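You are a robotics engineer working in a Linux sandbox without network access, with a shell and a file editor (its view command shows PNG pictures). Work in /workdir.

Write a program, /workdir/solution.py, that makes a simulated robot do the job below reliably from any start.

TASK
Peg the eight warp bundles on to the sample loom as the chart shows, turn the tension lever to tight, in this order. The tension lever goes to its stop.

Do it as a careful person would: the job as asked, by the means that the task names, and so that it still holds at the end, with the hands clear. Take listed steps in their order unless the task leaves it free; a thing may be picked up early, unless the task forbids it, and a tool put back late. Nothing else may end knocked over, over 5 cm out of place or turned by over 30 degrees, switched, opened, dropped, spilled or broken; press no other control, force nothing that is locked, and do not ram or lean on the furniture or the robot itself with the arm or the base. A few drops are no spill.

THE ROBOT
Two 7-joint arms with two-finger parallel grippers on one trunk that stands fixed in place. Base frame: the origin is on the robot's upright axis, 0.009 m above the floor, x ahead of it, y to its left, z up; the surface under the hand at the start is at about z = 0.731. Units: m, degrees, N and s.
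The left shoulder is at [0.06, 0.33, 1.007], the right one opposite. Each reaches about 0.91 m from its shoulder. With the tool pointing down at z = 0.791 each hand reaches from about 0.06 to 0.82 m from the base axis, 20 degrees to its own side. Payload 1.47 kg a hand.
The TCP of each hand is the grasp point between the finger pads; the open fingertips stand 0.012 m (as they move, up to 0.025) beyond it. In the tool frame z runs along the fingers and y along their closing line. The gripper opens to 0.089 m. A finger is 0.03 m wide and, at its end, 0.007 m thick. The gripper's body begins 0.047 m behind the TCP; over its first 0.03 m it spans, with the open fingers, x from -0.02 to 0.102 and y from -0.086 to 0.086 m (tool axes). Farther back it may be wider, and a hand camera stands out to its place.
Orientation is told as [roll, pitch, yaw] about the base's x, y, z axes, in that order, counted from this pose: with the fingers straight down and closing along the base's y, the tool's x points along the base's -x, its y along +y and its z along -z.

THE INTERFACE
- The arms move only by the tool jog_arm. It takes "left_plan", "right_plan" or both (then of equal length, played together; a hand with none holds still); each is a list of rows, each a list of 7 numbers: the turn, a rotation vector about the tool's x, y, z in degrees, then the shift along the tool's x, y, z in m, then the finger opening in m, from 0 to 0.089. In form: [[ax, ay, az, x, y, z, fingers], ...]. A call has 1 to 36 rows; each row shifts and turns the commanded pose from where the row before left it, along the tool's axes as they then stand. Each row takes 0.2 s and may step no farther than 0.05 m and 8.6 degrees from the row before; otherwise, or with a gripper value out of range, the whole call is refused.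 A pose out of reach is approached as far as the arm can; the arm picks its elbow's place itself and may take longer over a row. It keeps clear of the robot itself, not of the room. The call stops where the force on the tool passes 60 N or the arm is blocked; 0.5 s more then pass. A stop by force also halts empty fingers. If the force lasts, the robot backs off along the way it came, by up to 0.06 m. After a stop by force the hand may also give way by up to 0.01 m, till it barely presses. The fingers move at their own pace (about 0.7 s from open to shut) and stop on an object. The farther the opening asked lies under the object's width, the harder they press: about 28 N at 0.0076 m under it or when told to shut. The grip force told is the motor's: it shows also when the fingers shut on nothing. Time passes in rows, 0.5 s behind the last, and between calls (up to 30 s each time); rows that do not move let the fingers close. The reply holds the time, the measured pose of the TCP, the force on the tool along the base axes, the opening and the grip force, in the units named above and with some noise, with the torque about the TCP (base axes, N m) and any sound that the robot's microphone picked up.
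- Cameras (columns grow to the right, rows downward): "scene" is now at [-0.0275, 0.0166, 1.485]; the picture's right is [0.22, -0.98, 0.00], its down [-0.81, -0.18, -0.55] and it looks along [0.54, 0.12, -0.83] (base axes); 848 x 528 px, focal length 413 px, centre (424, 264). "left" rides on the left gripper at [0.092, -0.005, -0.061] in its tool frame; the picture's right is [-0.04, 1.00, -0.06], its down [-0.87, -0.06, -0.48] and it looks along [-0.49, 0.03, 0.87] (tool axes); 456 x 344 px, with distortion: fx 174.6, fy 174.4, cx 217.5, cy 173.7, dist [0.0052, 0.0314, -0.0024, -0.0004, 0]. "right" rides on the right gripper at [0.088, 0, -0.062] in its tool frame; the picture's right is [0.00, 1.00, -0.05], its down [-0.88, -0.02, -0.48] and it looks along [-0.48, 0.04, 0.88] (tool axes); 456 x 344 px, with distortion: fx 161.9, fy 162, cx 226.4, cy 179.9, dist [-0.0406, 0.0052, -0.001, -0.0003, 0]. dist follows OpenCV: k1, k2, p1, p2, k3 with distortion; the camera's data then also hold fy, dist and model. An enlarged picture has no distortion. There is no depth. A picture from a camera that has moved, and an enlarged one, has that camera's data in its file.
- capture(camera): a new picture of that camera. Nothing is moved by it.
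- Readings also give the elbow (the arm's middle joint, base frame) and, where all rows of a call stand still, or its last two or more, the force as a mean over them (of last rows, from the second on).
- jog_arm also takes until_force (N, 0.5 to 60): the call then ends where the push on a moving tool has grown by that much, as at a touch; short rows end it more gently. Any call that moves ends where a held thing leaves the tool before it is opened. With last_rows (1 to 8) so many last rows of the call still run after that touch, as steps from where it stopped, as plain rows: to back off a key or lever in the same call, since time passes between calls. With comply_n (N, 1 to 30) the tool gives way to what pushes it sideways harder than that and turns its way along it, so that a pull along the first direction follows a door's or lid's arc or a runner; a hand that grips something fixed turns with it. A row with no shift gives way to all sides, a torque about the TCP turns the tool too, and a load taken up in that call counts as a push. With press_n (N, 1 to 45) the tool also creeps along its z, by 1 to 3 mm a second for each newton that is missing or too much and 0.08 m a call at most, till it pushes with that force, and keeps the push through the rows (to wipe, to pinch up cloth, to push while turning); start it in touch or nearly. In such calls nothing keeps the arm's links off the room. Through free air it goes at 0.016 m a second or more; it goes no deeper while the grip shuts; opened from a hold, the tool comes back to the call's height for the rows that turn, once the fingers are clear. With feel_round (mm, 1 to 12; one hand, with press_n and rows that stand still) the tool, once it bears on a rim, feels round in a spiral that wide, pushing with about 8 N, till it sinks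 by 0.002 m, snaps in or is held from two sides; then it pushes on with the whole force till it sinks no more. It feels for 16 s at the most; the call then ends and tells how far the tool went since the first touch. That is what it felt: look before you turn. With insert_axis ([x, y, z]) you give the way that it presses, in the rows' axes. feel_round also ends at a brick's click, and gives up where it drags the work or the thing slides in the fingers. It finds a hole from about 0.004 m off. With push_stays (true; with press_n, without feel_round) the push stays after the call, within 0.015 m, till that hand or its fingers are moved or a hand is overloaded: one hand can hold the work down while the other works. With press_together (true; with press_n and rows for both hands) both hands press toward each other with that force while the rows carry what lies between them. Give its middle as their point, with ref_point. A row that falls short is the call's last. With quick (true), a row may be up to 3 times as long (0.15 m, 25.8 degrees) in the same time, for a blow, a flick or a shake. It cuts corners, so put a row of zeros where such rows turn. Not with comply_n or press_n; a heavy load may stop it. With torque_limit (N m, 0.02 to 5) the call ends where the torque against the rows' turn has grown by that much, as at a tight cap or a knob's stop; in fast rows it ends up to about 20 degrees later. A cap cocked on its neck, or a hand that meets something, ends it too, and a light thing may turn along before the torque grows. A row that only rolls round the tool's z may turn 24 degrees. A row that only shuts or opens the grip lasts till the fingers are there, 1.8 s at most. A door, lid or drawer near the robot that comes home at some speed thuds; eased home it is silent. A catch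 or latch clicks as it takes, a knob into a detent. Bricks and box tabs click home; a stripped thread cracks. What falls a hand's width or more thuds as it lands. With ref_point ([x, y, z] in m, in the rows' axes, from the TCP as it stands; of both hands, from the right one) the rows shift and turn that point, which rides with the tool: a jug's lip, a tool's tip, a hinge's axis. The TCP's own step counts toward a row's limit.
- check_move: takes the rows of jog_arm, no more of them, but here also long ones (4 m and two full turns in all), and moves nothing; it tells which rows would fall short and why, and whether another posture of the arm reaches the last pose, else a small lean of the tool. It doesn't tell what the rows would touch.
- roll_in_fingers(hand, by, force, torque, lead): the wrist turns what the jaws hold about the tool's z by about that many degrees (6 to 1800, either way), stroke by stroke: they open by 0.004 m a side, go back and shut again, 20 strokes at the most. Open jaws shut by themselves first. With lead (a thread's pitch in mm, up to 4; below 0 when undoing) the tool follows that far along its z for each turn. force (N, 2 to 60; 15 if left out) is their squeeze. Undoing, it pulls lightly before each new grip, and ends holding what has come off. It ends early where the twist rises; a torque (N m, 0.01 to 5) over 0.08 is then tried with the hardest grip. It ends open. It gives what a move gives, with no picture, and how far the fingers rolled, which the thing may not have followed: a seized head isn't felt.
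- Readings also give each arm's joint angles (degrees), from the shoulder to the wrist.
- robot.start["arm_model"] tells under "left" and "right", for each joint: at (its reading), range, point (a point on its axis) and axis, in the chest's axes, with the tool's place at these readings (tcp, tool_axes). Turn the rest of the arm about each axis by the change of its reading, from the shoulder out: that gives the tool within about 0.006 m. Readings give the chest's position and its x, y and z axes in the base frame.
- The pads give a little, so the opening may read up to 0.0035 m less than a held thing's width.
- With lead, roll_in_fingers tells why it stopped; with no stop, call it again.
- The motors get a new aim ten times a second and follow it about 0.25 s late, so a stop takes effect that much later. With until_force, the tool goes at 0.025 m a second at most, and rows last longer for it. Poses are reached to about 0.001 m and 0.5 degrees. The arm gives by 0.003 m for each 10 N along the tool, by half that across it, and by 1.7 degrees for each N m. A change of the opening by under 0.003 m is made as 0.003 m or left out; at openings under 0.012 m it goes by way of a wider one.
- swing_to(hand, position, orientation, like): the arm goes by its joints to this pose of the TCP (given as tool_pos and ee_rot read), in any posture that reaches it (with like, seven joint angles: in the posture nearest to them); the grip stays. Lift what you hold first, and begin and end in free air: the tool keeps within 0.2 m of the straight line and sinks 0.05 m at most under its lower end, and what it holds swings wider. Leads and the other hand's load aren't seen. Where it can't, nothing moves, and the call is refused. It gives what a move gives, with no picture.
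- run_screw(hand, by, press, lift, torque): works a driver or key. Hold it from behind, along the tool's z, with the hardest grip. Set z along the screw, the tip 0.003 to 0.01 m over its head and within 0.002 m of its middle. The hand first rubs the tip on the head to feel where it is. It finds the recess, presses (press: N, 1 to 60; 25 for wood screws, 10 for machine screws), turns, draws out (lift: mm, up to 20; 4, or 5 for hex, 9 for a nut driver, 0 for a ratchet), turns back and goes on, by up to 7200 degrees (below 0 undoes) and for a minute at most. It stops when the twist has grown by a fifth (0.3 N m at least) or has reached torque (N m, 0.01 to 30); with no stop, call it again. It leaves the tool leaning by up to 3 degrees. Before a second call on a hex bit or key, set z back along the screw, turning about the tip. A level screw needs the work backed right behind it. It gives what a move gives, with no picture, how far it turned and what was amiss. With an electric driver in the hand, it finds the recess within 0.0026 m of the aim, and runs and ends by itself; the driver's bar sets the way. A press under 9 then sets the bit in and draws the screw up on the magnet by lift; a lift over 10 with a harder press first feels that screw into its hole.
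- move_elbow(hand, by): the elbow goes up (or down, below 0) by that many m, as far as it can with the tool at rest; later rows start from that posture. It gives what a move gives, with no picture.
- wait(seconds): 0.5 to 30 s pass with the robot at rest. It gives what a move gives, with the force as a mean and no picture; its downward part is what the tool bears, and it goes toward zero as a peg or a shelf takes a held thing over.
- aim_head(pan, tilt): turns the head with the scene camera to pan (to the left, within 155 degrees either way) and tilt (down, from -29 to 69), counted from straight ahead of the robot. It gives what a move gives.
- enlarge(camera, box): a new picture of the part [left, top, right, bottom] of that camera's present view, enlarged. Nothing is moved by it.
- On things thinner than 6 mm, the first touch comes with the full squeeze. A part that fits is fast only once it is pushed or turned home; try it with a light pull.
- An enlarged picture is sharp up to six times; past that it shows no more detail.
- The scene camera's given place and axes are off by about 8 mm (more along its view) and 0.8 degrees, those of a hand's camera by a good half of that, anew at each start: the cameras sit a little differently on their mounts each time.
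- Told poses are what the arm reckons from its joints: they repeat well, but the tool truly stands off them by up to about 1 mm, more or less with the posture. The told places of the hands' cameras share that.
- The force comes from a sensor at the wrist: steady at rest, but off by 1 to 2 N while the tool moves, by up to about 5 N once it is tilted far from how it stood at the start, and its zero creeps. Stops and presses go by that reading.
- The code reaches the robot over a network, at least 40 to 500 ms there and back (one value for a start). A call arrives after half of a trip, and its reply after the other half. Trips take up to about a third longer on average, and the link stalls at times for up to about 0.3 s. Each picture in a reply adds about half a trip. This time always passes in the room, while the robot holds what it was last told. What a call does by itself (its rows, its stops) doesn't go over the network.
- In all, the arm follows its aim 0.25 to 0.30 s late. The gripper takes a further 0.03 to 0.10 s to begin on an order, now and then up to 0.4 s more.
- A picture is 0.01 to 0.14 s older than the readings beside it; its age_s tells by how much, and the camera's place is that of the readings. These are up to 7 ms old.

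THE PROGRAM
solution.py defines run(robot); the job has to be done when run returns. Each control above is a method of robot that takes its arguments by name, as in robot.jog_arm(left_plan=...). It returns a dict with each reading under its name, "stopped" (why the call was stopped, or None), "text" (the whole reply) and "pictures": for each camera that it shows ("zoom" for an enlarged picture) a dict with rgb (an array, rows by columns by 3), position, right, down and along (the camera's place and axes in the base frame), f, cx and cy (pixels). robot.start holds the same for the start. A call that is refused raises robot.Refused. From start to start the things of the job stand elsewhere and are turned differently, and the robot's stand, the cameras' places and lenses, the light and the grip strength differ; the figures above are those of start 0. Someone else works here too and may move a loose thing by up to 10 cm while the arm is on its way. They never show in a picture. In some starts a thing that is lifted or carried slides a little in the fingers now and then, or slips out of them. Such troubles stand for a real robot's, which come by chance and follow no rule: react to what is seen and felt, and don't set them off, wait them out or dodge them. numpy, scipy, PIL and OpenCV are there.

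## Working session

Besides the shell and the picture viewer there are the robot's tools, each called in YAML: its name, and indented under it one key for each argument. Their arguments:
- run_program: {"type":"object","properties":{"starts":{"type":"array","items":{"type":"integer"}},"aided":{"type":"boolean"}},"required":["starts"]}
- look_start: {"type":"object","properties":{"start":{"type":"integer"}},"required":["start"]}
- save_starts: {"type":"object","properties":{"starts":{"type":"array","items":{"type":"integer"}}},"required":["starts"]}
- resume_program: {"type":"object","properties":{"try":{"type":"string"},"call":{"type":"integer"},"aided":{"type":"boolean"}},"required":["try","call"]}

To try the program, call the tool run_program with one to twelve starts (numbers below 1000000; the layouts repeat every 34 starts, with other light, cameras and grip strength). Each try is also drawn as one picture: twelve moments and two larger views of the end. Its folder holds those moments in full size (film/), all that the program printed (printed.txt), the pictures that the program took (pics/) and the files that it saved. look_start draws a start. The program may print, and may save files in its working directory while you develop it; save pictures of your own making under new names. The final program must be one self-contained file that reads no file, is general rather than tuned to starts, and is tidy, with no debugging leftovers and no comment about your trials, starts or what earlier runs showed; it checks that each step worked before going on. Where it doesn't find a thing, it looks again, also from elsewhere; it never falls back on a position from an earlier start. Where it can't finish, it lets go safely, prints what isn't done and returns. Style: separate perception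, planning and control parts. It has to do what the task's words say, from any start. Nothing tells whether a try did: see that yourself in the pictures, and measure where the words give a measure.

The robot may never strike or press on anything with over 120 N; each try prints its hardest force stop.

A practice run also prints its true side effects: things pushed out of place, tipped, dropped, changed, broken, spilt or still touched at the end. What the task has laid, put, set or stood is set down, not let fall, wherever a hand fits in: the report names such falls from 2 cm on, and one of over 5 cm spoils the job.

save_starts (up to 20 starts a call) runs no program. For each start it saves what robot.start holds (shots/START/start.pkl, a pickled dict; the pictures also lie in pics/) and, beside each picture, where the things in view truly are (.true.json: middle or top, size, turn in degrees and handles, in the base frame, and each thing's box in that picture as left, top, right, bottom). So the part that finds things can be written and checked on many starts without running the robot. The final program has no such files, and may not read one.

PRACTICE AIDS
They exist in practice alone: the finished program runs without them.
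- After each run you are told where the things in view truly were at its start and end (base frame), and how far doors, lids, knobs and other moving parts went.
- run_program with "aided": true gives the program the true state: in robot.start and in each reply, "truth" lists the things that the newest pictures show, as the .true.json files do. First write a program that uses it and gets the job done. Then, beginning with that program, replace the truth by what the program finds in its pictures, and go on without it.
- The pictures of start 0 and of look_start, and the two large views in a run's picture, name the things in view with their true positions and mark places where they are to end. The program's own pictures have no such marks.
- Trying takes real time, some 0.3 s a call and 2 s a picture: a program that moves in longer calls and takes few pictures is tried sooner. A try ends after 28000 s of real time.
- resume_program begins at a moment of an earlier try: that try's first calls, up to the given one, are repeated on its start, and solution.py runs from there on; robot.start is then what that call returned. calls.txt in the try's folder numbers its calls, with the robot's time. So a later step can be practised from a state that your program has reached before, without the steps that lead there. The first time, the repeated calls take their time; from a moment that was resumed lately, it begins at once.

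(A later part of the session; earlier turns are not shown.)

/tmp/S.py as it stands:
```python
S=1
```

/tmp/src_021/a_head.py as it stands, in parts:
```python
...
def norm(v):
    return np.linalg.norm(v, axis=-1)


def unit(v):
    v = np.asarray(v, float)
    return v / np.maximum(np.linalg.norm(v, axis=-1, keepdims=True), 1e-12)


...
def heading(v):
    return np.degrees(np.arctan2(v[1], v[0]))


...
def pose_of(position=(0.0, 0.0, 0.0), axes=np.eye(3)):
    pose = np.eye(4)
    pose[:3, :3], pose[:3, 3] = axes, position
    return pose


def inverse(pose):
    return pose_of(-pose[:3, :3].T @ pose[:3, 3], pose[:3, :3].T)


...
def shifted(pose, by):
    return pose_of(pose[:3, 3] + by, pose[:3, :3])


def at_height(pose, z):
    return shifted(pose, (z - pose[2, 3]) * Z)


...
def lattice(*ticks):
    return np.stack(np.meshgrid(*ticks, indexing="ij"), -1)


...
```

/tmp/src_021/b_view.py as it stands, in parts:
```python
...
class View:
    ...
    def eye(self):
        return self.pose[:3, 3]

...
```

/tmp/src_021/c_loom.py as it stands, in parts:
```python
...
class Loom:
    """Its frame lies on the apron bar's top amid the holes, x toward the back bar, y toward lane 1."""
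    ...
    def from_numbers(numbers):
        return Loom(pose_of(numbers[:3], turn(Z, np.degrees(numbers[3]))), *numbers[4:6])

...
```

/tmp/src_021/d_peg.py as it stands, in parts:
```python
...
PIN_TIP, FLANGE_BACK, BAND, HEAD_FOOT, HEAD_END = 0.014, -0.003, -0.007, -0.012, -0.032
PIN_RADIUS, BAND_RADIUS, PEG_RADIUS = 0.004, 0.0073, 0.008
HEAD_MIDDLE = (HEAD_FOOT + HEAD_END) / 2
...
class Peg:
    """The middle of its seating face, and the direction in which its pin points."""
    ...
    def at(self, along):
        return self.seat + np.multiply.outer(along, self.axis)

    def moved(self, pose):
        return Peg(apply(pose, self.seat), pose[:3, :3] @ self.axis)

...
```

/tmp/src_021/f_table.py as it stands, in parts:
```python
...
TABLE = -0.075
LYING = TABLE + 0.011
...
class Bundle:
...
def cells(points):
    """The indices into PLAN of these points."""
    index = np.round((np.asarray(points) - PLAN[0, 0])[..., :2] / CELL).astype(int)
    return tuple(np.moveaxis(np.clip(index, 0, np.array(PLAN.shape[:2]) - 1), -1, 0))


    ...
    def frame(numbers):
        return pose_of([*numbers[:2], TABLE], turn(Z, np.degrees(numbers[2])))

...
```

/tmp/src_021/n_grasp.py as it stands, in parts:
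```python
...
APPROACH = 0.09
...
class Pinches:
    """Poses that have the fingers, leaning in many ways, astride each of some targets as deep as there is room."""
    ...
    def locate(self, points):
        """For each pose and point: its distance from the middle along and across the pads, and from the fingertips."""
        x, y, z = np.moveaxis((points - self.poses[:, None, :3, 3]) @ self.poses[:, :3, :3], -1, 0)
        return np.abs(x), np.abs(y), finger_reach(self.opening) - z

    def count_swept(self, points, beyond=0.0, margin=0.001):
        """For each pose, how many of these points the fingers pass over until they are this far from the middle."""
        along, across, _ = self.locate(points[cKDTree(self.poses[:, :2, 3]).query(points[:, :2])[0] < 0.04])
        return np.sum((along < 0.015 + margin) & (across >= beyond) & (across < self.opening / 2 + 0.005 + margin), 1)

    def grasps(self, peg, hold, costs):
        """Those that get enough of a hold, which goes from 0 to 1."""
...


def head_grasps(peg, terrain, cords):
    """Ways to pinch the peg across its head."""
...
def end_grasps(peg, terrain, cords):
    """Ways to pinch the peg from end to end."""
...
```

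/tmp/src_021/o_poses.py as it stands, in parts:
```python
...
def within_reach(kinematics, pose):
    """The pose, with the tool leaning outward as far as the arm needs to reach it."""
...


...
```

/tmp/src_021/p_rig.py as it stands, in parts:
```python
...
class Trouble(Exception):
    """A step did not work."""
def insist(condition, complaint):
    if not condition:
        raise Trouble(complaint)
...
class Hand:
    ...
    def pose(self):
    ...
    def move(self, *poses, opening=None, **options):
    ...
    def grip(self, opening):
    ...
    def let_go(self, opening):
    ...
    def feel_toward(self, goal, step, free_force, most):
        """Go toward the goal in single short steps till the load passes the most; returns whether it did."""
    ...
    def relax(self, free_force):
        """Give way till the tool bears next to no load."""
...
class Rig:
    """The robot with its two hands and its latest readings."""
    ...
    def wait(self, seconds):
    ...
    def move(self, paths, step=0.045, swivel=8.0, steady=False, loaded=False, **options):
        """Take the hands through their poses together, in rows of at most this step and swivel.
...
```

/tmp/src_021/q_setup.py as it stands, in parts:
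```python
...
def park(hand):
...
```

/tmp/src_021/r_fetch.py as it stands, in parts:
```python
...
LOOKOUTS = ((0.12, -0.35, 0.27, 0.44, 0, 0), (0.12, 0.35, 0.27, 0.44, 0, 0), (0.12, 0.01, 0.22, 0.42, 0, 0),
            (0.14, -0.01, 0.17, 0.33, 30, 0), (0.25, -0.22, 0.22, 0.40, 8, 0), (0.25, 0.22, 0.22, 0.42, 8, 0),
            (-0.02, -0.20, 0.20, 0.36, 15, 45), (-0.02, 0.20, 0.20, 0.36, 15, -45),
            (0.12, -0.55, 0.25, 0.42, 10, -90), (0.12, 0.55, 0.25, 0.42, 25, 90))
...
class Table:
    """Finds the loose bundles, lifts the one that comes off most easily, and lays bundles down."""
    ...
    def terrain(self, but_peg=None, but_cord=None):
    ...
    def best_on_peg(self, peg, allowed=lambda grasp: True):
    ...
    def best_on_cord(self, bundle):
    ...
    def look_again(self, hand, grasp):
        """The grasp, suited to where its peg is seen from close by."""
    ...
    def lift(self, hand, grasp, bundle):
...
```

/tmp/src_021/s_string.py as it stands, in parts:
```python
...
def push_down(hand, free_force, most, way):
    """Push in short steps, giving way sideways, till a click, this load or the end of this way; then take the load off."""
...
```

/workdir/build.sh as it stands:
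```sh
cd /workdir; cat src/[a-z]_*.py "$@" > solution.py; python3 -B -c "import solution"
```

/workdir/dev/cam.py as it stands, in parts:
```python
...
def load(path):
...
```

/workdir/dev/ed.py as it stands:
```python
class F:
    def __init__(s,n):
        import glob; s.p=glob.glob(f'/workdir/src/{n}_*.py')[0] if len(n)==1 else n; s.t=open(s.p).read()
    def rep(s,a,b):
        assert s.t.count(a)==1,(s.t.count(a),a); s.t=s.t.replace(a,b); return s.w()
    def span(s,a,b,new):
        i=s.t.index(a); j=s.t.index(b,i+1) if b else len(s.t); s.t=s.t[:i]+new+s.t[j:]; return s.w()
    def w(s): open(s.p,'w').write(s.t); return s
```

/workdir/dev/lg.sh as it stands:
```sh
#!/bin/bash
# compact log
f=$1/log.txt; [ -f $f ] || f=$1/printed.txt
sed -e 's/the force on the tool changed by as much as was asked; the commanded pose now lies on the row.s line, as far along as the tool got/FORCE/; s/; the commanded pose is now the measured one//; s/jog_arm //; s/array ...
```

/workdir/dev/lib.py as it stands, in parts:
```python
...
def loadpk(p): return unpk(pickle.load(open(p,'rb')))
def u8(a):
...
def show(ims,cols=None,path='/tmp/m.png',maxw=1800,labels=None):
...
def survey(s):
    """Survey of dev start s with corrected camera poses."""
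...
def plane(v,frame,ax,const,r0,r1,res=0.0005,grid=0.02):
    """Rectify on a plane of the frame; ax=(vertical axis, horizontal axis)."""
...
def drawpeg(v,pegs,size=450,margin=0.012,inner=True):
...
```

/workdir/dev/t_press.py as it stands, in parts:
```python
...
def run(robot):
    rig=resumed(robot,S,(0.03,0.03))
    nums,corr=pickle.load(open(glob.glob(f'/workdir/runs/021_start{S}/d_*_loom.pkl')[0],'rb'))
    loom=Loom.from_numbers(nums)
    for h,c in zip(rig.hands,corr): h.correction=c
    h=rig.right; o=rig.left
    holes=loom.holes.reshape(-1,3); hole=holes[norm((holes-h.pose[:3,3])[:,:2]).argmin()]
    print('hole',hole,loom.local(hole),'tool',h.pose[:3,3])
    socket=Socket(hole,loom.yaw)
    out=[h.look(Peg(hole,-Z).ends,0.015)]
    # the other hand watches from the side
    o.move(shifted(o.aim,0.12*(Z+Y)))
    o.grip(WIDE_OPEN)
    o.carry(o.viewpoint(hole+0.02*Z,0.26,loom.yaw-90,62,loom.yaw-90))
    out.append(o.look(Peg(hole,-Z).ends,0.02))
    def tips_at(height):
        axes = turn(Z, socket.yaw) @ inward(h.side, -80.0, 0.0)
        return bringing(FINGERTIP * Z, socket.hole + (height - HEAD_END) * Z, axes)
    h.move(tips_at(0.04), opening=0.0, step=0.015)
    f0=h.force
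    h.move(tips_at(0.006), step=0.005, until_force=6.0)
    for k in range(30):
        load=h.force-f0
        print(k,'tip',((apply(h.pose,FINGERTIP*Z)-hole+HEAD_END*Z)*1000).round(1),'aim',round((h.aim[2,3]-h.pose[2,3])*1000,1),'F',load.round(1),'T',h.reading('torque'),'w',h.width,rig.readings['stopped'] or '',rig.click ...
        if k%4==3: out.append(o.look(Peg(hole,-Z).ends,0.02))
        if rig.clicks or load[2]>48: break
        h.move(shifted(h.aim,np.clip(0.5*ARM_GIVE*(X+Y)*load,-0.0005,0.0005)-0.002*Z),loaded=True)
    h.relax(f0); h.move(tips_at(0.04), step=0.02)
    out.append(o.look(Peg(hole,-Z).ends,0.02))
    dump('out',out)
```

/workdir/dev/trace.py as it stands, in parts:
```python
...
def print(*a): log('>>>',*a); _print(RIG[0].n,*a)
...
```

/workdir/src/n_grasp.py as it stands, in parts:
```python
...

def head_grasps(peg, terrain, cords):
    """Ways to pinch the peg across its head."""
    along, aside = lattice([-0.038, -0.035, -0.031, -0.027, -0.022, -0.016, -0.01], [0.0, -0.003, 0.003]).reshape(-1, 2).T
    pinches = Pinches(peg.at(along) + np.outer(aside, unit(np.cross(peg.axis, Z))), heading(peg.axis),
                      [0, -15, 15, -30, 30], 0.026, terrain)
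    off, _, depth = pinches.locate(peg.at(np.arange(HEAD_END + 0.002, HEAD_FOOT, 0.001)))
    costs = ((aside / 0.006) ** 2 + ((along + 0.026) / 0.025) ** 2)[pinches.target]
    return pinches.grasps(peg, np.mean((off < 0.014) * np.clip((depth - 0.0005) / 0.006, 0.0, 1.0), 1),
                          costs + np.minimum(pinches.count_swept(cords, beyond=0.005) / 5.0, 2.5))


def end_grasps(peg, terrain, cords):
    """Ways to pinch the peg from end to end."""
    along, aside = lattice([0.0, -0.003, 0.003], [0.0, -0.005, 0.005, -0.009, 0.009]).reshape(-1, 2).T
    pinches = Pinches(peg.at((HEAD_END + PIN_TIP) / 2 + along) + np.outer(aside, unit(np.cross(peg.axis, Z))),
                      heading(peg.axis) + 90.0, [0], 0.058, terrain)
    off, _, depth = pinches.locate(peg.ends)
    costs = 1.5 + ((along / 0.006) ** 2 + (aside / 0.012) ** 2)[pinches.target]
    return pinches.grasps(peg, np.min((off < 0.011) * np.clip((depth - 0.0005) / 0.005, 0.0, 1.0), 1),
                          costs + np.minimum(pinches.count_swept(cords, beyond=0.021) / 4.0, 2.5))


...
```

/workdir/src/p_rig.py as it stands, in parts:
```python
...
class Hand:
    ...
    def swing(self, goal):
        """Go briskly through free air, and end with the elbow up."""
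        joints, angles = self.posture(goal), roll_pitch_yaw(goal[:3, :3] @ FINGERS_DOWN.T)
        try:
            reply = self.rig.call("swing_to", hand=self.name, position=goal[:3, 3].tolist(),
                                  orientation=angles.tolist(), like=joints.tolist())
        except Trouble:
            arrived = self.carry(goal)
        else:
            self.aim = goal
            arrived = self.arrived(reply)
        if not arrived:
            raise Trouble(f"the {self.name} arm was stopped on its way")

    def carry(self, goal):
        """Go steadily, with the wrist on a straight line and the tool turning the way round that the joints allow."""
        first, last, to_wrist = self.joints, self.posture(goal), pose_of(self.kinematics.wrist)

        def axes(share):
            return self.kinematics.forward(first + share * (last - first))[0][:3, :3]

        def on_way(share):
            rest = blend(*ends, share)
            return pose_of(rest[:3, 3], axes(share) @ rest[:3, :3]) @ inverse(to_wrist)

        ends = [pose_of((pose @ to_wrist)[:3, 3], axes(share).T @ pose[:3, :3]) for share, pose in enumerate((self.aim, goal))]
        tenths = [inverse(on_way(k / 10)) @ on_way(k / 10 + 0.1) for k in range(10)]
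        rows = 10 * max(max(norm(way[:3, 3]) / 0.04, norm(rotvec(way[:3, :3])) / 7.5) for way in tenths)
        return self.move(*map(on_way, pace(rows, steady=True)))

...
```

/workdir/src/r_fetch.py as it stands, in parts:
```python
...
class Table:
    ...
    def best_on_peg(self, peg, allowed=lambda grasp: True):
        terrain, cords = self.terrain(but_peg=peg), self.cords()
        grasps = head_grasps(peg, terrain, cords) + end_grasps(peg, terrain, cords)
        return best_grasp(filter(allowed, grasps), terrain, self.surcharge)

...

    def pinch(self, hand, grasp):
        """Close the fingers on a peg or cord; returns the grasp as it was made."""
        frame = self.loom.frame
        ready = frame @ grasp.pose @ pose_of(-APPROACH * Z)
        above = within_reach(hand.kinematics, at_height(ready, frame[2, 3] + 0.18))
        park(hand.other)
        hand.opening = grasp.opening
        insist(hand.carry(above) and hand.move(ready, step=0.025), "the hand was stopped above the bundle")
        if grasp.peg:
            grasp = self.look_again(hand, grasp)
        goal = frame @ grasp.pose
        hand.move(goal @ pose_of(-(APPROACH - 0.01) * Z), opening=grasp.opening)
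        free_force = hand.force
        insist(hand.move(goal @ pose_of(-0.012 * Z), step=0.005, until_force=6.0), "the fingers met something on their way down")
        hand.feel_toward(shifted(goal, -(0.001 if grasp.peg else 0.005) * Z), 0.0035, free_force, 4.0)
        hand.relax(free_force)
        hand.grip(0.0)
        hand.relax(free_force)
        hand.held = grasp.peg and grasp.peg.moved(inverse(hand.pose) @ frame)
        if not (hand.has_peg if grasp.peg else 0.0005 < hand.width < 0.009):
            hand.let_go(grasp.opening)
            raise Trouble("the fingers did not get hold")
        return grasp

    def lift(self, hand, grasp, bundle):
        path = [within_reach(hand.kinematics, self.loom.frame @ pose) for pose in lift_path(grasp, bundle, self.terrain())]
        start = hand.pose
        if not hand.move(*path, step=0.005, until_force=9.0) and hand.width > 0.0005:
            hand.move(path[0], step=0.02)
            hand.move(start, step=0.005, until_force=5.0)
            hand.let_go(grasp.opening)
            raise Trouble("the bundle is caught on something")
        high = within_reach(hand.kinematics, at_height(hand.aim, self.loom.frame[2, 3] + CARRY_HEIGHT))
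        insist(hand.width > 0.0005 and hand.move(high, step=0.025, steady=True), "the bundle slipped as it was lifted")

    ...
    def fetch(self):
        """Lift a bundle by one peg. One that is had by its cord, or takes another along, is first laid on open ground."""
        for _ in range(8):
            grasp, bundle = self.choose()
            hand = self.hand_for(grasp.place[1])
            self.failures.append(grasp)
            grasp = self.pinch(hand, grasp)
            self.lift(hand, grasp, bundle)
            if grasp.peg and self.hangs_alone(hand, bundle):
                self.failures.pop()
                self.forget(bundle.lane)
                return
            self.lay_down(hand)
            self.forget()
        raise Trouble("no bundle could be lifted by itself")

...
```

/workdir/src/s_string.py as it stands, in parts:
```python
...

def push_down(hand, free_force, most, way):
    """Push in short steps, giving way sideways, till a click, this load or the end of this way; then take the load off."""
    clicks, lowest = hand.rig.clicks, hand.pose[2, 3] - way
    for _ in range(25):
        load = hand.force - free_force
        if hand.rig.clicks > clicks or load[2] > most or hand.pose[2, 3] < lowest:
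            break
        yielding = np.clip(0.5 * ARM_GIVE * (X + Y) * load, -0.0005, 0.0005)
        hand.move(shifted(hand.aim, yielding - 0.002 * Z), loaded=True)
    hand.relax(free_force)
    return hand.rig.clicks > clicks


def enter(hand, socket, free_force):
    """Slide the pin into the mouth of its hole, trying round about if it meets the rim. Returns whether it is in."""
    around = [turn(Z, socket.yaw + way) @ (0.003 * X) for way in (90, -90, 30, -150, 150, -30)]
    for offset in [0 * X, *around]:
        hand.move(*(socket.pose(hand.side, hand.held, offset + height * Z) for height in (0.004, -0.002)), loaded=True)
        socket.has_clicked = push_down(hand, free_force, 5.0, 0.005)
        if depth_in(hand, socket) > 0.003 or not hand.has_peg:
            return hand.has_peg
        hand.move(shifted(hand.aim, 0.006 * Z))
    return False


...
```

```bash
cd /workdir && python3 - <<'EOF'
exec(open('dev/lib.py').read())
o=loadpk('runs/022_start1/out.pkl')
hole=np.array([0.4022,0.1254,0.8063])
ims=[drawpeg(v,Peg(hole,-Z),size=420,margin=0.008) for v in o]
show(ims,4)
EOF
tail -5 runs/022_start1/calls.txt; ls runs/022_start1
```

```text
357 600.9 s jog_arm
358 601.8 s jog_arm
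359 602.7 s jog_arm
360 604.0 s jog_arm
361 604.2 s enlarge
calls.txt
film
film.png
out.pkl
pics
printed.txt
solution.py
```

View /tmp/m.png

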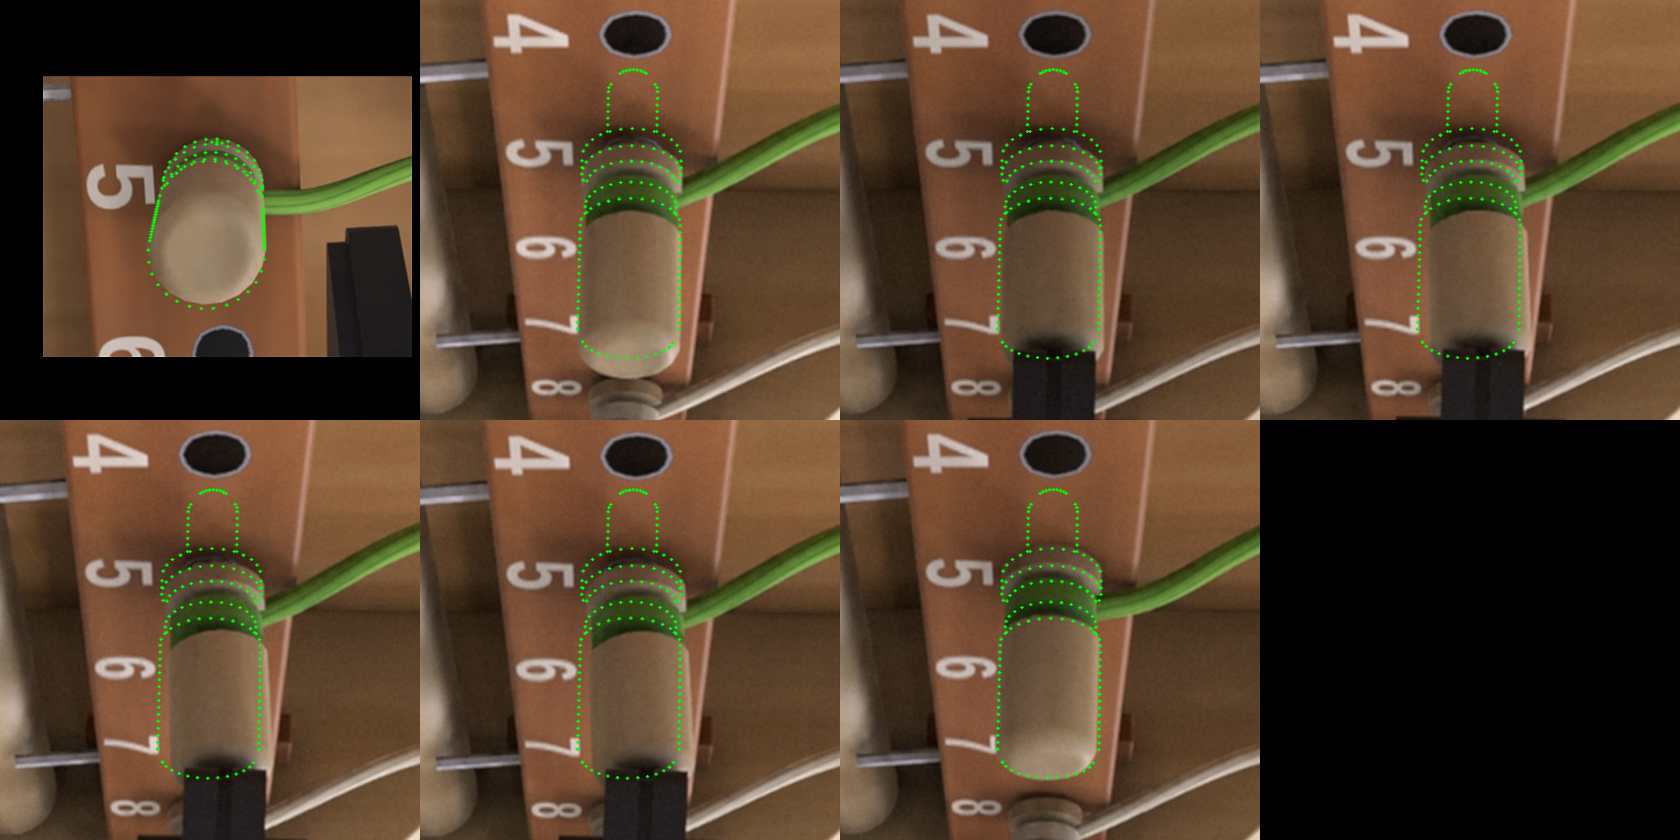

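```bash
cd /workdir && python3 - <<'EOF'
exec(open('dev/ed.py').read())
f=F('dev/t_press.py')
f.span("    out=[h.look","    def tips_at","")
f.span("        if k%4==3","\0" if 0 else None,"""        if rig.clicks or load[2]>48: break
        side=load*(X+Y)
        h.move(shifted(h.aim,np.clip(0.0004*side,-0.0015,0.0015)-0.002*Z*(norm(side)<1.5)),loaded=True)
    h.relax(f0); print(rig.clicks); h.move(tips_at(0.04), step=0.02)
""")
f.rep("'aim',round((h.aim[2,3]-h.pose[2,3])*1000,1)","'aim',((h.aim[:3,3]-h.pose[:3,3])*1000).round(1)")
EOF
sh build.sh dev/t_util.py /tmp/S.py dev/t_press.py
```

```text
(no output)
```

resume_program:
  try: "021_start1"
  call: 324

```text
start 1: the program ran to its end; ended at 585 s after 19 calls; force stops 0; side effects: none; picture: runs/023_start1/film.png
truly, at the start (base frame, m): warp bundle middle [0.478, 0.448, 0.739]; warp peg middle [0.416, 0.471, 0.744], turned 61.0 degrees; warp peg middle [0.531, 0.511, 0.744], turned 11.0 degrees; warp bundle middle [0.629, -0.241, 0.748]; warp peg middle [0.574, -0.257, 0.744], turned -157.0 degrees; warp peg middle [0.734, -0.235, 0.738], turned -59.0 degrees; warp bundle middle [0.448, 0.362, 0.734]; warp peg middle [0.333, 0.373, 0.738], turned 169.0 degrees; warp peg middle [0.565, 0.354, 0.738], turned -42.0 degrees; warp bundle middle [0.592, -0.24, 0.741]; warp peg middle [0.608, -0.331, 0.738], turned -60.0 degrees; warp peg middle [0.607, -0.22, 0.744], turned -20.0 degrees; warp bundle middle [0.539, 0.388, 0.737]; warp peg middle [0.421, 0.41, 0.744], turned 129.0 degrees; warp peg middle [0.655, 0.354, 0.738], turned -151.0 degrees; warp bundle middle [0.545, -0.161, 0.743]
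truly, at the end (base frame, m): warp bundle middle [0.502, 0.258, 0.801]; warp peg middle [0.388, 0.245, 0.816], turned -39.0 degrees; warp peg middle [0.617, 0.271, 0.815], turned 111.0 degrees; warp bundle middle [0.629, -0.241, 0.748]; warp peg middle [0.574, -0.257, 0.744], turned -157.0 degrees; warp peg middle [0.734, -0.235, 0.738], turned -59.0 degrees; warp bundle middle [0.448, 0.358, 0.734]; warp peg middle [0.333, 0.373, 0.738], turned 169.0 degrees; warp peg middle [0.563, 0.344, 0.738], turned -62.0 degrees; warp bundle middle [0.592, -0.24, 0.741]; warp peg middle [0.608, -0.331, 0.738], turned -60.0 degrees; warp bundle middle [0.515, 0.138, 0.801]; warp peg middle [0.631, 0.152, 0.816], turned 83.0 degrees; warp peg middle [0.402, 0.125, 0.815], turned -142.0 degrees; warp bundle middle [0.545, -0.161, 0.743]; warp peg middle [0.502, -0.059, 0.74], turned -161.0 degrees
hole [0.4022 0.1254 0.8063] [ 0.    -0.015  0.   ] tool [0.4014 0.1237 0.9001]
0 tip [-0.6 -0.5  5.6] aim [0. 0. 0.] F [ 0.4  0.2 -0.2] T [-0.06 -0.07  0.  ] w 0.0  0
1 tip [-0.3 -0.4  5. ] aim [-0.  -0.  -1.3] F [0.8 0.1 1.5] T [ 0.   -0.03  0.  ] w 0.0  0
2 tip [-0.2 -0.4  4.9] aim [ 0.2  0.  -3.2] F [-0.3 -1.4  5.3] T [-0.04 -0.03  0.  ] w 0.0  0
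3 tip [ 0.4 -0.2  4.9] aim [-0.4 -0.6 -5.2] F [ 0.2 -1.2  7.9] T [-0.02 -0.03  0.01] w 0.0  0
4 tip [ 0.8 -0.2  4.8] aim [-0.8 -1.1 -7.1] F [-0.6 -2.2 10.8] T [-0.06  0.    0.02] w 0.0  0
5 tip [ 0.8 -0.1  4.8] aim [-1.  -2.  -7.1] F [ 0.3 -0.6 10.3] T [-0.03  0.01  0.01] w 0.0  0
6 tip [ 1.2 -0.1  4.8] aim [-1.3 -2.2 -9.1] F [-1.  -0.9 13.1] T [-0.02  0.02  0.02] w 0.0  0
7 tip [ 1.4 -0.2  4.7] aim [ -1.8  -2.5 -11. ] F [-0.7 -1.8 15.8] T [-0.03  0.02  0.01] w 0.0  0
8 tip [ 1.4 -0.2  4.7] aim [ -2.1  -3.1 -11. ] F [ 0.5 -0.1 14.8] T [ 0.   -0.01  0.  ] w 0.0  0
9 tip [ 1.9 -0.3  4.4] aim [ -2.4  -3.1 -12.7] F [-0.9 -1.  17.8] T [-0.02  0.05  0.02] w 0.0  0
10 tip [ 1.9 -0.3  4.4] aim [ -2.7  -3.5 -14.7] F [-1.2 -2.3 19.8] T [-0.05  0.06  0.02] w 0.0  0
11 tip [ 1.9 -0.5  4.3] aim [ -3.1  -4.1 -14.6] F [-0.7 -1.7 20.6] T [-0.05  0.04  0.02] w 0.0  0
12 tip [ 0.6 -3.2  0.3] aim [ -2.2  -2.2 -10.6] F [ 0.3 -1.5 14.5] T [-0.02 -0.03  0.01] w 0.0  1
1
```

```bash
cd /workdir && python3 - <<'EOF'
exec(open('dev/ed.py').read())
F('s').span('def push_down','def enter','''def push_down(hand, free_force, most, way):
    """Push in short steps till a click, this load or the end of this way; then take the load off.

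    A side load jams the pin in its hole, so the hand gives way to that first.
    """
    clicks, lowest = hand.rig.clicks, hand.pose[2, 3] - way
    for _ in range(45):
        load = hand.force - free_force
        if hand.rig.clicks > clicks or load[2] > most or hand.pose[2, 3] < lowest:
            break
        yielding = np.clip(np.interp(load[2], [0.0, 8.0], [0.00005, 0.0004]) * (X + Y) * load, -0.001, 0.001)
        jams = load[2] > 8.0 and norm(load[:2]) > 1.5
        hand.move(shifted(hand.aim, yielding - (0.0 if jams else 0.002) * Z), loaded=True)
    hand.relax(free_force)
    return hand.rig.clicks > clicks


''')
F('n').span('def head_grasps','def end_grasps','''def head_grasps(peg, terrain, cords, opening):
    """Ways to pinch the peg across its head."""
    level = unit(np.cross(peg.axis, Z))
    along, aside = lattice([-0.038, -0.035, -0.031, -0.027, -0.022, -0.016, -0.01], [0.0, -0.003, 0.003]).reshape(-1, 2).T
    pinches = Pinches(peg.at(along) + np.outer(aside, level), heading(peg.axis), [0, -15, 15, -30, 30], opening, terrain)
    flanks = peg.at(np.arange(HEAD_END, 0.0, 0.002)) + PEG_RADIUS * np.array([[level], [-level]])
    off, across, _ = pinches.locate(flanks.reshape(-1, 3))
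    play = np.minimum(opening / 2 - np.max(across * (off < 0.016), 1), 0.005)
    off, _, depth = pinches.locate(peg.at(np.arange(HEAD_END + 0.002, HEAD_FOOT, 0.001)))
    hold = np.mean((off < 0.014) * np.clip((depth - 0.0005) / 0.006, 0.0, 1.0), 1) * (play > 0.0015)
    costs = ((aside / 0.008) ** 2 + ((along + 0.026) / 0.025) ** 2)[pinches.target] + ((0.005 - play) / 0.003) ** 2
    return pinches.grasps(peg, hold, costs + np.minimum(pinches.count_swept(cords, beyond=0.005) / 5.0, 2.5) + 5.0 * opening)


''')
F('p').rep('''            self.aim = goal
            arrived = self.arrived(reply)
''','''            self.aim = goal
            arrived = self.arrived(reply) or not reply["stopped"] and self.settle_at(goal)
''').rep('''    def carry(self, goal):''','''    def settle_at(self, goal):
        self.rig.wait(1.0)
        self.aim = self.pose
        return self.move(goal)

    def carry(self, goal):''')
r=F('r')
r.rep('''        grasps = head_grasps(peg, terrain, cords) + end_grasps(peg, terrain, cords)
''','''        grasps = sum((head_grasps(peg, terrain, cords, opening) for opening in (0.026, 0.034)), end_grasps(peg, terrain, cords))
''')
r.span('    def pinch(','    def lift(','''    def approach(self, hand, grasp):
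        """Bring the hand over a peg or cord; returns the grasp as it is to be made."""
        ready = self.loom.frame @ grasp.pose @ pose_of(-APPROACH * Z)
        above = within_reach(hand.kinematics, at_height(ready, self.loom.frame[2, 3] + 0.18))
        park(hand.other)
        hand.opening = grasp.opening
        insist(hand.carry(above) and hand.move(ready, step=0.025), "the hand was stopped above the bundle")
        return self.look_again(hand, grasp) if grasp.peg else grasp

    def pinch(self, hand, grasp):
        goal = self.loom.frame @ grasp.pose
        hand.move(goal @ pose_of(-(APPROACH - 0.01) * Z), opening=grasp.opening)
        free_force = hand.force
        insist(hand.move(goal @ pose_of(-0.012 * Z), step=0.005, until_force=6.0), "the fingers met something on their way down")
        hand.feel_toward(shifted(goal, -(0.001 if grasp.peg else 0.012) * Z), 0.0035, free_force, 4.0)
        hand.relax(free_force)
        hand.grip(0.0)
        hand.relax(free_force)
        hand.held = grasp.peg and grasp.peg.moved(inverse(hand.pose) @ self.loom.frame)
        if not (hand.has_peg if grasp.peg else 0.0005 < hand.width < 0.009):
            hand.let_go(grasp.opening)
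            raise Trouble("the fingers did not get hold")

''')
r.rep('''            self.failures.append(grasp)
            grasp = self.pinch(hand, grasp)
''','''            try:
                grasp = self.approach(hand, grasp)
            finally:
                self.failures.append(grasp)
            self.pinch(hand, grasp)
''')
EOF
bash dev/lg.sh runs/021_start13 | head -12 | cut -c1-330; bash dev/lg.sh runs/021_start3 | grep -n "CHOOSE\|survey\|>>>" | cut -c1-200 | head -50
```

```text
[21 t=40] ! astray measure_loom right [-0.0029 -0.0086 0.0072] [ 1.0331 -1.9162 3.4142] [ 69.2 15.9 10.4 115.9 -57.4 63.5 114. ] t: 40.2|left_tool_pos: [0.4203, 0.4402, 1.0999]|left_ee_rot: [-0.1, 0.0, -60.0]|left_force: [-0.1, -0.2, -0.2]|left_torque: [0.04, -0.02, 0.0]|left_gripper_width: 0.0889|left_grip_force: 0.0|left_join
[21 t=40] >>> Setback: the right arm was stopped on its way.
[44 t=77] ! astray measure_loom right [-0.001 -0.0073 0.0055] [ 0.493 -1.2458 2.4771] [ 73.9 16.8 4.6 114.9 -56.6 63.3 112.7] t: 76.7|left_tool_pos: [0.4202, 0.4401, 1.1003]|left_ee_rot: [-0.2, 0.2, -59.9]|left_force: [-0.2, -0.2, -0.5]|left_torque: [0.04, -0.04, -0.01]|left_gripper_width: 0.0889|left_grip_force: 0.1|left_jo
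[44 t=77] >>> Setback: the right arm was stopped on its way.
[67 t=112] ! astray measure_loom right [-0.0022 -0.0066 0.0047] [ 0.5268 -1.5941 2.1846] [ 68.9 17.3 10.2 114.6 -57.7 64.2 112.9] t: 111.5|left_tool_pos: [0.4202, 0.4399, 1.1001]|left_ee_rot: [0.0, 0.1, -60.1]|left_force: [-0.2, -0.2, -0.3]|left_torque: [0.03, -0.03, -0.01]|left_gripper_width: 0.0889|left_grip_force: 0.2|left_jo
[67 t=112] >>> Setback: the right arm was stopped on its way.
[90 t=148] ! astray measure_loom right [-0.0018 -0.0075 0.0051] [ 0.6727 -1.1284 2.4213] [ 74.1 16.8 4.5 115.2 -56.9 63. 113. ] t: 147.9|left_tool_pos: [0.4198, 0.4399, 1.1002]|left_ee_rot: [-0.1, 0.0, -60.0]|left_force: [-0.1, -0.2, 0.0]|left_torque: [0.03, -0.01, 0.0]|left_gripper_width: 0.0889|left_grip_force: 0.0|left_join
[90 t=148] >>> Setback: the right arm was stopped on its way.
[113 t=183] ! astray measure_loom right [-0.002 -0.0068 0.0049] [ 0.5355 -1.5088 2.7822] [ 68.7 17.2 10.4 114.7 -57.9 64.3 113.7] t: 183.0|left_tool_pos: [0.4202, 0.4402, 1.0997]|left_ee_rot: [0.1, 0.0, -60.1]|left_force: [0.3, 0.4, -0.6]|left_torque: [-0.06, 0.04, 0.0]|left_gripper_width: 0.0889|left_grip_force: 0.0|left_joint 
[113 t=183] >>> Setback: the right arm was stopped on its way.
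[136 t=220] ! astray measure_loom right [-0.0012 -0.0068 0.0061] [ 0.2534 -1.4506 2.9679] [ 69.1 17.3 10. 114.5 -57.7 64.5 113.7] t: 219.5|left_tool_pos: [0.4202, 0.4402, 1.1003]|left_ee_rot: [0.2, 0.0, -59.9]|left_force: [0.0, -0.3, -0.2]|left_torque: [0.04, 0.0, 0.0]|left_gripper_width: 0.0889|left_grip_force: 0.0|left_joint a
[136 t=220] >>> Setback: the right arm was stopped on its way.
2:[35 t=52] survey {6: (2, 60, ''), 1: (2, 56, ''), 3: (2, 44, ''), 5: (2, 55, '')}
3:[43 t=69] survey {0: (2, 55, ''), 7: (2, 57, ''), 4: (2, 57, ''), 2: (2, 53, {0})}
4:[43 t=69] CHOOSE lane 6 head 0.07 [ 0.1331 -0.2794 -0.0433] [ 0. 0. -1.]
36:[145 t=247] survey {1: (2, 57, ''), 5: (2, 55, ''), 3: (2, 43, '')}
37:[145 t=247] CHOOSE lane 1 head 0.1 [ 0.1681 -0.4546 -0.0493] [ 0. 0. -1.]
70:[252 t=424] survey {3: (2, 45, ''), 5: (2, 55, '')}
71:[252 t=424] CHOOSE lane 5 head 1.31 [-0.0462 -0.4671 -0.0493] [ 0. 0. -1.]
103:[352 t=589] survey {3: (2, 23, '')}
104:[352 t=589] CHOOSE lane 0 head 0.01 [ 0.1633 0.4502 -0.0493] [ 0. 0. -1.]
138:[488 t=793] survey {7: (2, 58, ''), 4: (2, 56, ''), 2: (2, 54, '')}
139:[488 t=793] CHOOSE lane 2 head 0.12 [ 0.0422 0.3314 -0.0433] [ 0. 0. -1.]
172:[587 t=960] survey {7: (2, 57, ''), 4: (2, 55, '')}
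173:[587 t=960] CHOOSE lane 7 head 0.12 [-0.0806 0.2687 -0.0493] [ 0. 0. -1.]
205:[690 t=1122] survey {4: (2, 56, '')}
206:[690 t=1122] CHOOSE lane 4 head 0.77 [-0.0794 0.4183 -0.0493] [ 0. 0. -1.]
239:[777 t=1270] CHOOSE lane 3 head 4.2 [ 0.2862 -0.175 -0.0452] [ 0.24 0.03 -0.97]
244:[791 t=1300] >>> Setback: the fingers did not get hold.
245:[802 t=1308] survey {3: (2, 34, '')}
246:[810 t=1322] survey {}
247:[817 t=1330] survey {3: (1, 47, '')}
248:[825 t=1345] survey {}
249:[832 t=1358] survey {3: (2, 53, '')}
250:[840 t=1373] survey {}
251:[848 t=1385] survey {}
252:[856 t=1397] survey {}
253:[864 t=1407] survey {}
254:[872 t=1418] survey {}
255:[872 t=1418] >>> Setback: no bundle is to be seen that can be taken.
256:[882 t=1432] survey {3: (2, 41, '')}
257:[890 t=1444] survey {}
258:[897 t=1451] survey {3: (1, 48, '')}
259:[905 t=1467] survey {}
260:[912 t=1480] survey {3: (2, 52, '')}
261:[920 t=1494] survey {}
262:[928 t=1503] survey {}
263:[936 t=1515] survey {}
264:[944 t=1526] survey {}
265:[952 t=1538] survey {}
266:[952 t=1538] >>> Setback: no bundle is to be seen that can be taken.
267:[962 t=1553] survey {3: (2, 35, '')}
268:[970 t=1566] survey {}
269:[977 t=1572] survey {3: (1, 46, '')}
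270:[985 t=1588] survey {}
271:[992 t=1599] survey {3: (2, 51, '')}
272:[1000 t=1612] survey {}
273:[1008 t=1623] survey {}
274:[1016 t=1634] survey {}
275:[1024 t=1644] survey {}
276:[1032 t=1654] survey {}
277:[1032 t=1654] >>> Setback: no bundle is to be seen that can be taken.
```

```bash
cd /workdir && cat > dev/fake.py <<'EOF'
exec(open('/workdir/dev/lib.py').read())
class FakeRobot:
    class Refused(Exception): pass
    def __init__(s,start): s.start=start
def fake(run,upto=None,strung=(),files=None):
    """A Table that has seen the first two surveys (or the given files) of this run."""
    s=int(run.split('start')[1]); p=f'/workdir/shots/{s}/start.pkl'
    rig=Rig(FakeRobot(pickle.load(open(p if os.path.exists(p) else '/workdir/shots/0/start.pkl','rb'))))
    nums,corr=pickle.load(open(glob.glob(f'/workdir/runs/{run}/d_*_loom.pkl')[0],'rb'))
    loom=Loom.from_numbers(nums); t=Table(rig,loom,None,set(strung)); t.views=[]
    fs=sorted(glob.glob(f'/workdir/runs/{run}/d_*_survey.pkl'))
    g=globals(); g['park']=lambda h:None
    def see(f,key):
        view,pegs,pal,_=loadpk(f); t.palette=pal; t.views.append(view)
        t.look_out=lambda *a:(view,[Peg(*p) for p in pegs]); t.survey(key)
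    for k,f in enumerate(fs[:2]): see(f,LOOKOUTS[k])
    if files:
        t.sightings={}; t.views=[]
        for k,n in enumerate(files): see(f'/workdir/runs/{run}/d_{n:04d}_survey.pkl',LOOKOUTS[k])
    return t
def kind(g): return '-' if g is None else ('CORD' if not g.peg else 'END' if g.opening>0.04 else 'head' if g.opening<0.03 else 'HEAD')+f' {g.cost:.1f}'
EOF
python3 - <<'EOF'
exec(open('dev/fake.py').read())
ims=[]
for files,strung in (([35],()),([35],(0,1,2,4,5,6,7)),([352],(0,1,2,4,5,6,7)),([832],(0,1,2,4,5,6,7))):
    t=fake('021_start3',files=files,strung=strung)
    b=[b for b in t.bundles if b.lane==3][0]
    print(files,len(strung),[(p.at(HEAD_MIDDLE),kind(t.best_on_peg(p))) for p in b.pegs],kind(t.best_on_cord(b)))
    sur=t.surcharge; t.surcharge=lambda g:0.0
    print('   no kin',[kind(t.best_on_peg(p)) for p in b.pegs],kind(t.best_on_cord(b)))
    if strung: 
        ims.append(plane(t.views[0],np.eye(4),(0,1),LYING,(0.1,0.4),(-0.32,-0.02),0.0006,0.05))
T=t.terrain().tight; i0,j0=cells([0.1,-0.32]); i1,j1=cells([0.4,-0.02])
ims.append(cv2.resize(u8((T[i0:i1,j0:j1][::-1]-TABLE)*2000),(500,500)))
show(ims,4)
EOF
```

```text
[35] 0 [(array([ 0.2843, -0.1723, -0.067 ]), '-'), (array([ 0.3054, -0.1153, -0.067 ]), '-')] -
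   no kin ['HEAD 6.5', '-'] -
[35] 7 [(array([ 0.2843, -0.1723, -0.067 ]), '-'), (array([ 0.3054, -0.1153, -0.067 ]), '-')] -
   no kin ['-', '-'] -
[352] 7 [(array([ 0.3051, -0.1153, -0.067 ]), '-'), (array([ 0.2841, -0.1724, -0.067 ]), '-')] -
   no kin ['-', '-'] -
[832] 7 [(array([ 0.2893, -0.1696, -0.067 ]), '-'), (array([ 0.3059, -0.1155, -0.067 ]), '-')] -
   no kin ['-', '-'] -Traceback (most recent call last):
  File "<stdin>", line 11, in <module>
  File "/workdir/src/f_table.py", line 25, in cells
    index = np.round((np.asarray(points) - PLAN[0, 0])[..., :2] / CELL).astype(int)
                      ~~~~~~~~~~~~~~~~~~~^~~~~~~~~~~~
ValueError: operands could not be broadcast together with shapes (2,) (3,) 
```

View /tmp/m.png

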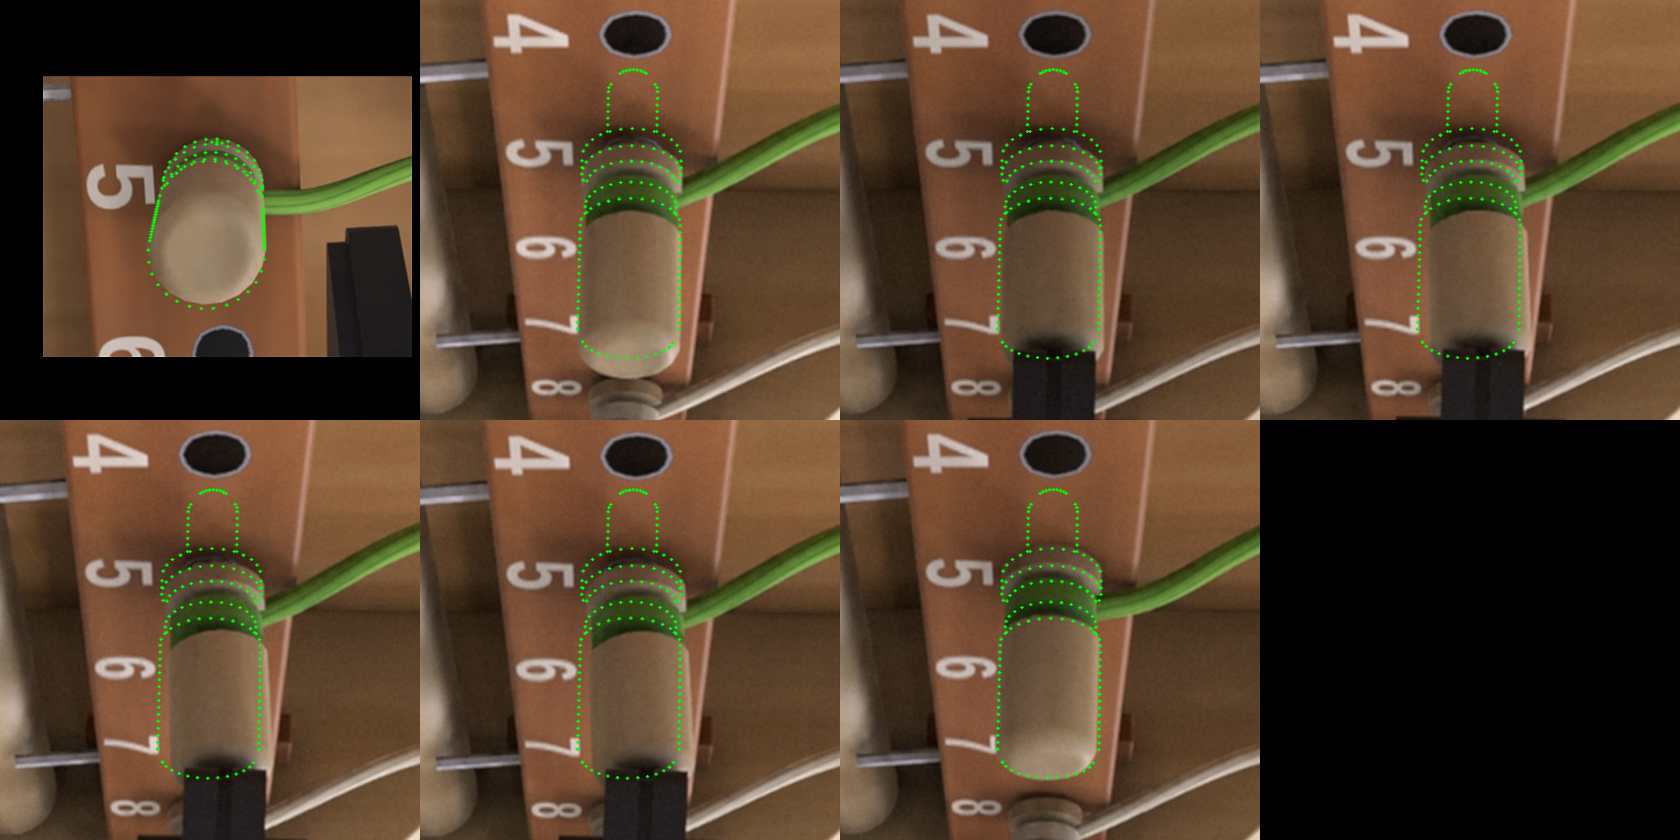

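```bash
cd /workdir && rm -f /tmp/m.png; python3 - <<'EOF'
exec(open('dev/fake.py').read())
ims=[]
for files,strung in (([35],(0,1,2,4,5,6,7)),([832],(0,1,2,4,5,6,7))):
    t=fake('021_start3',files=files,strung=strung)
    ims.append(plane(t.views[0],np.eye(4),(0,1),LYING,(0.1,0.4),(-0.32,-0.02),0.0006,0.05))
T=t.terrain().tight; i0,j0=cells([0.1,-0.32,0]); i1,j1=cells([0.4,-0.02,0])
ims.append(cv2.resize(u8((T[i0:i1,j0:j1][::-1]-TABLE)*2000),(500,500)))
show(ims,3)
EOF
```

```text
(no output)
```

View /tmp/m.png

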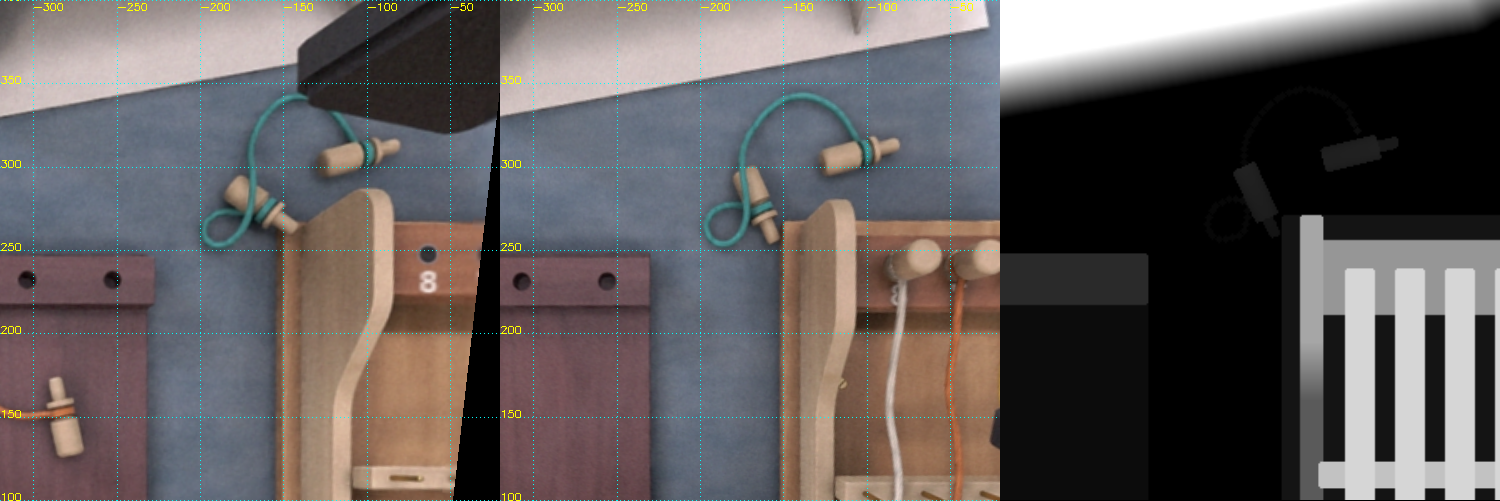

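```bash
cd /workdir && rm -f /tmp/m.png; ls shots; ls shots/3/pics; python3 - <<'EOF'
exec(open('dev/lib.py').read())
import json
for s in (3,0):
  for f in glob.glob(f'shots/{s}/pics/*.true.json'):
    d=json.load(open(f)); d=d if isinstance(d,list) else d.get('things',d)
    for x in d:
        if 'warp' not in str(x.get('name',x))[:12]: print(s,f[-20:],str(x)[:260])
ims=[np.array(Image.open('shots/3/pics/000_scene.png').convert('RGB'))[60:400,330:848]]
for n in (808,817,832,864):
    fs=glob.glob(f'runs/021_start3/d_{n:04d}_survey.pkl')
    if fs:
        v=loadpk(fs[0])[0]; ims.append(cv2.resize(u8(v.rgb),None,fx=520/v.rgb.shape[1],fy=520/v.rgb.shape[1],interpolation=cv2.INTER_AREA)[:420])
show(ims,2)
EOF
```

```text
0
1
10
11
2
3
34
37
4
5
6
7
8
9
000_left.json
000_left.png
000_left.true.json
000_right.json
000_right.png
000_right.true.json
000_scene.json
000_scene.png
000_scene.true.json
```

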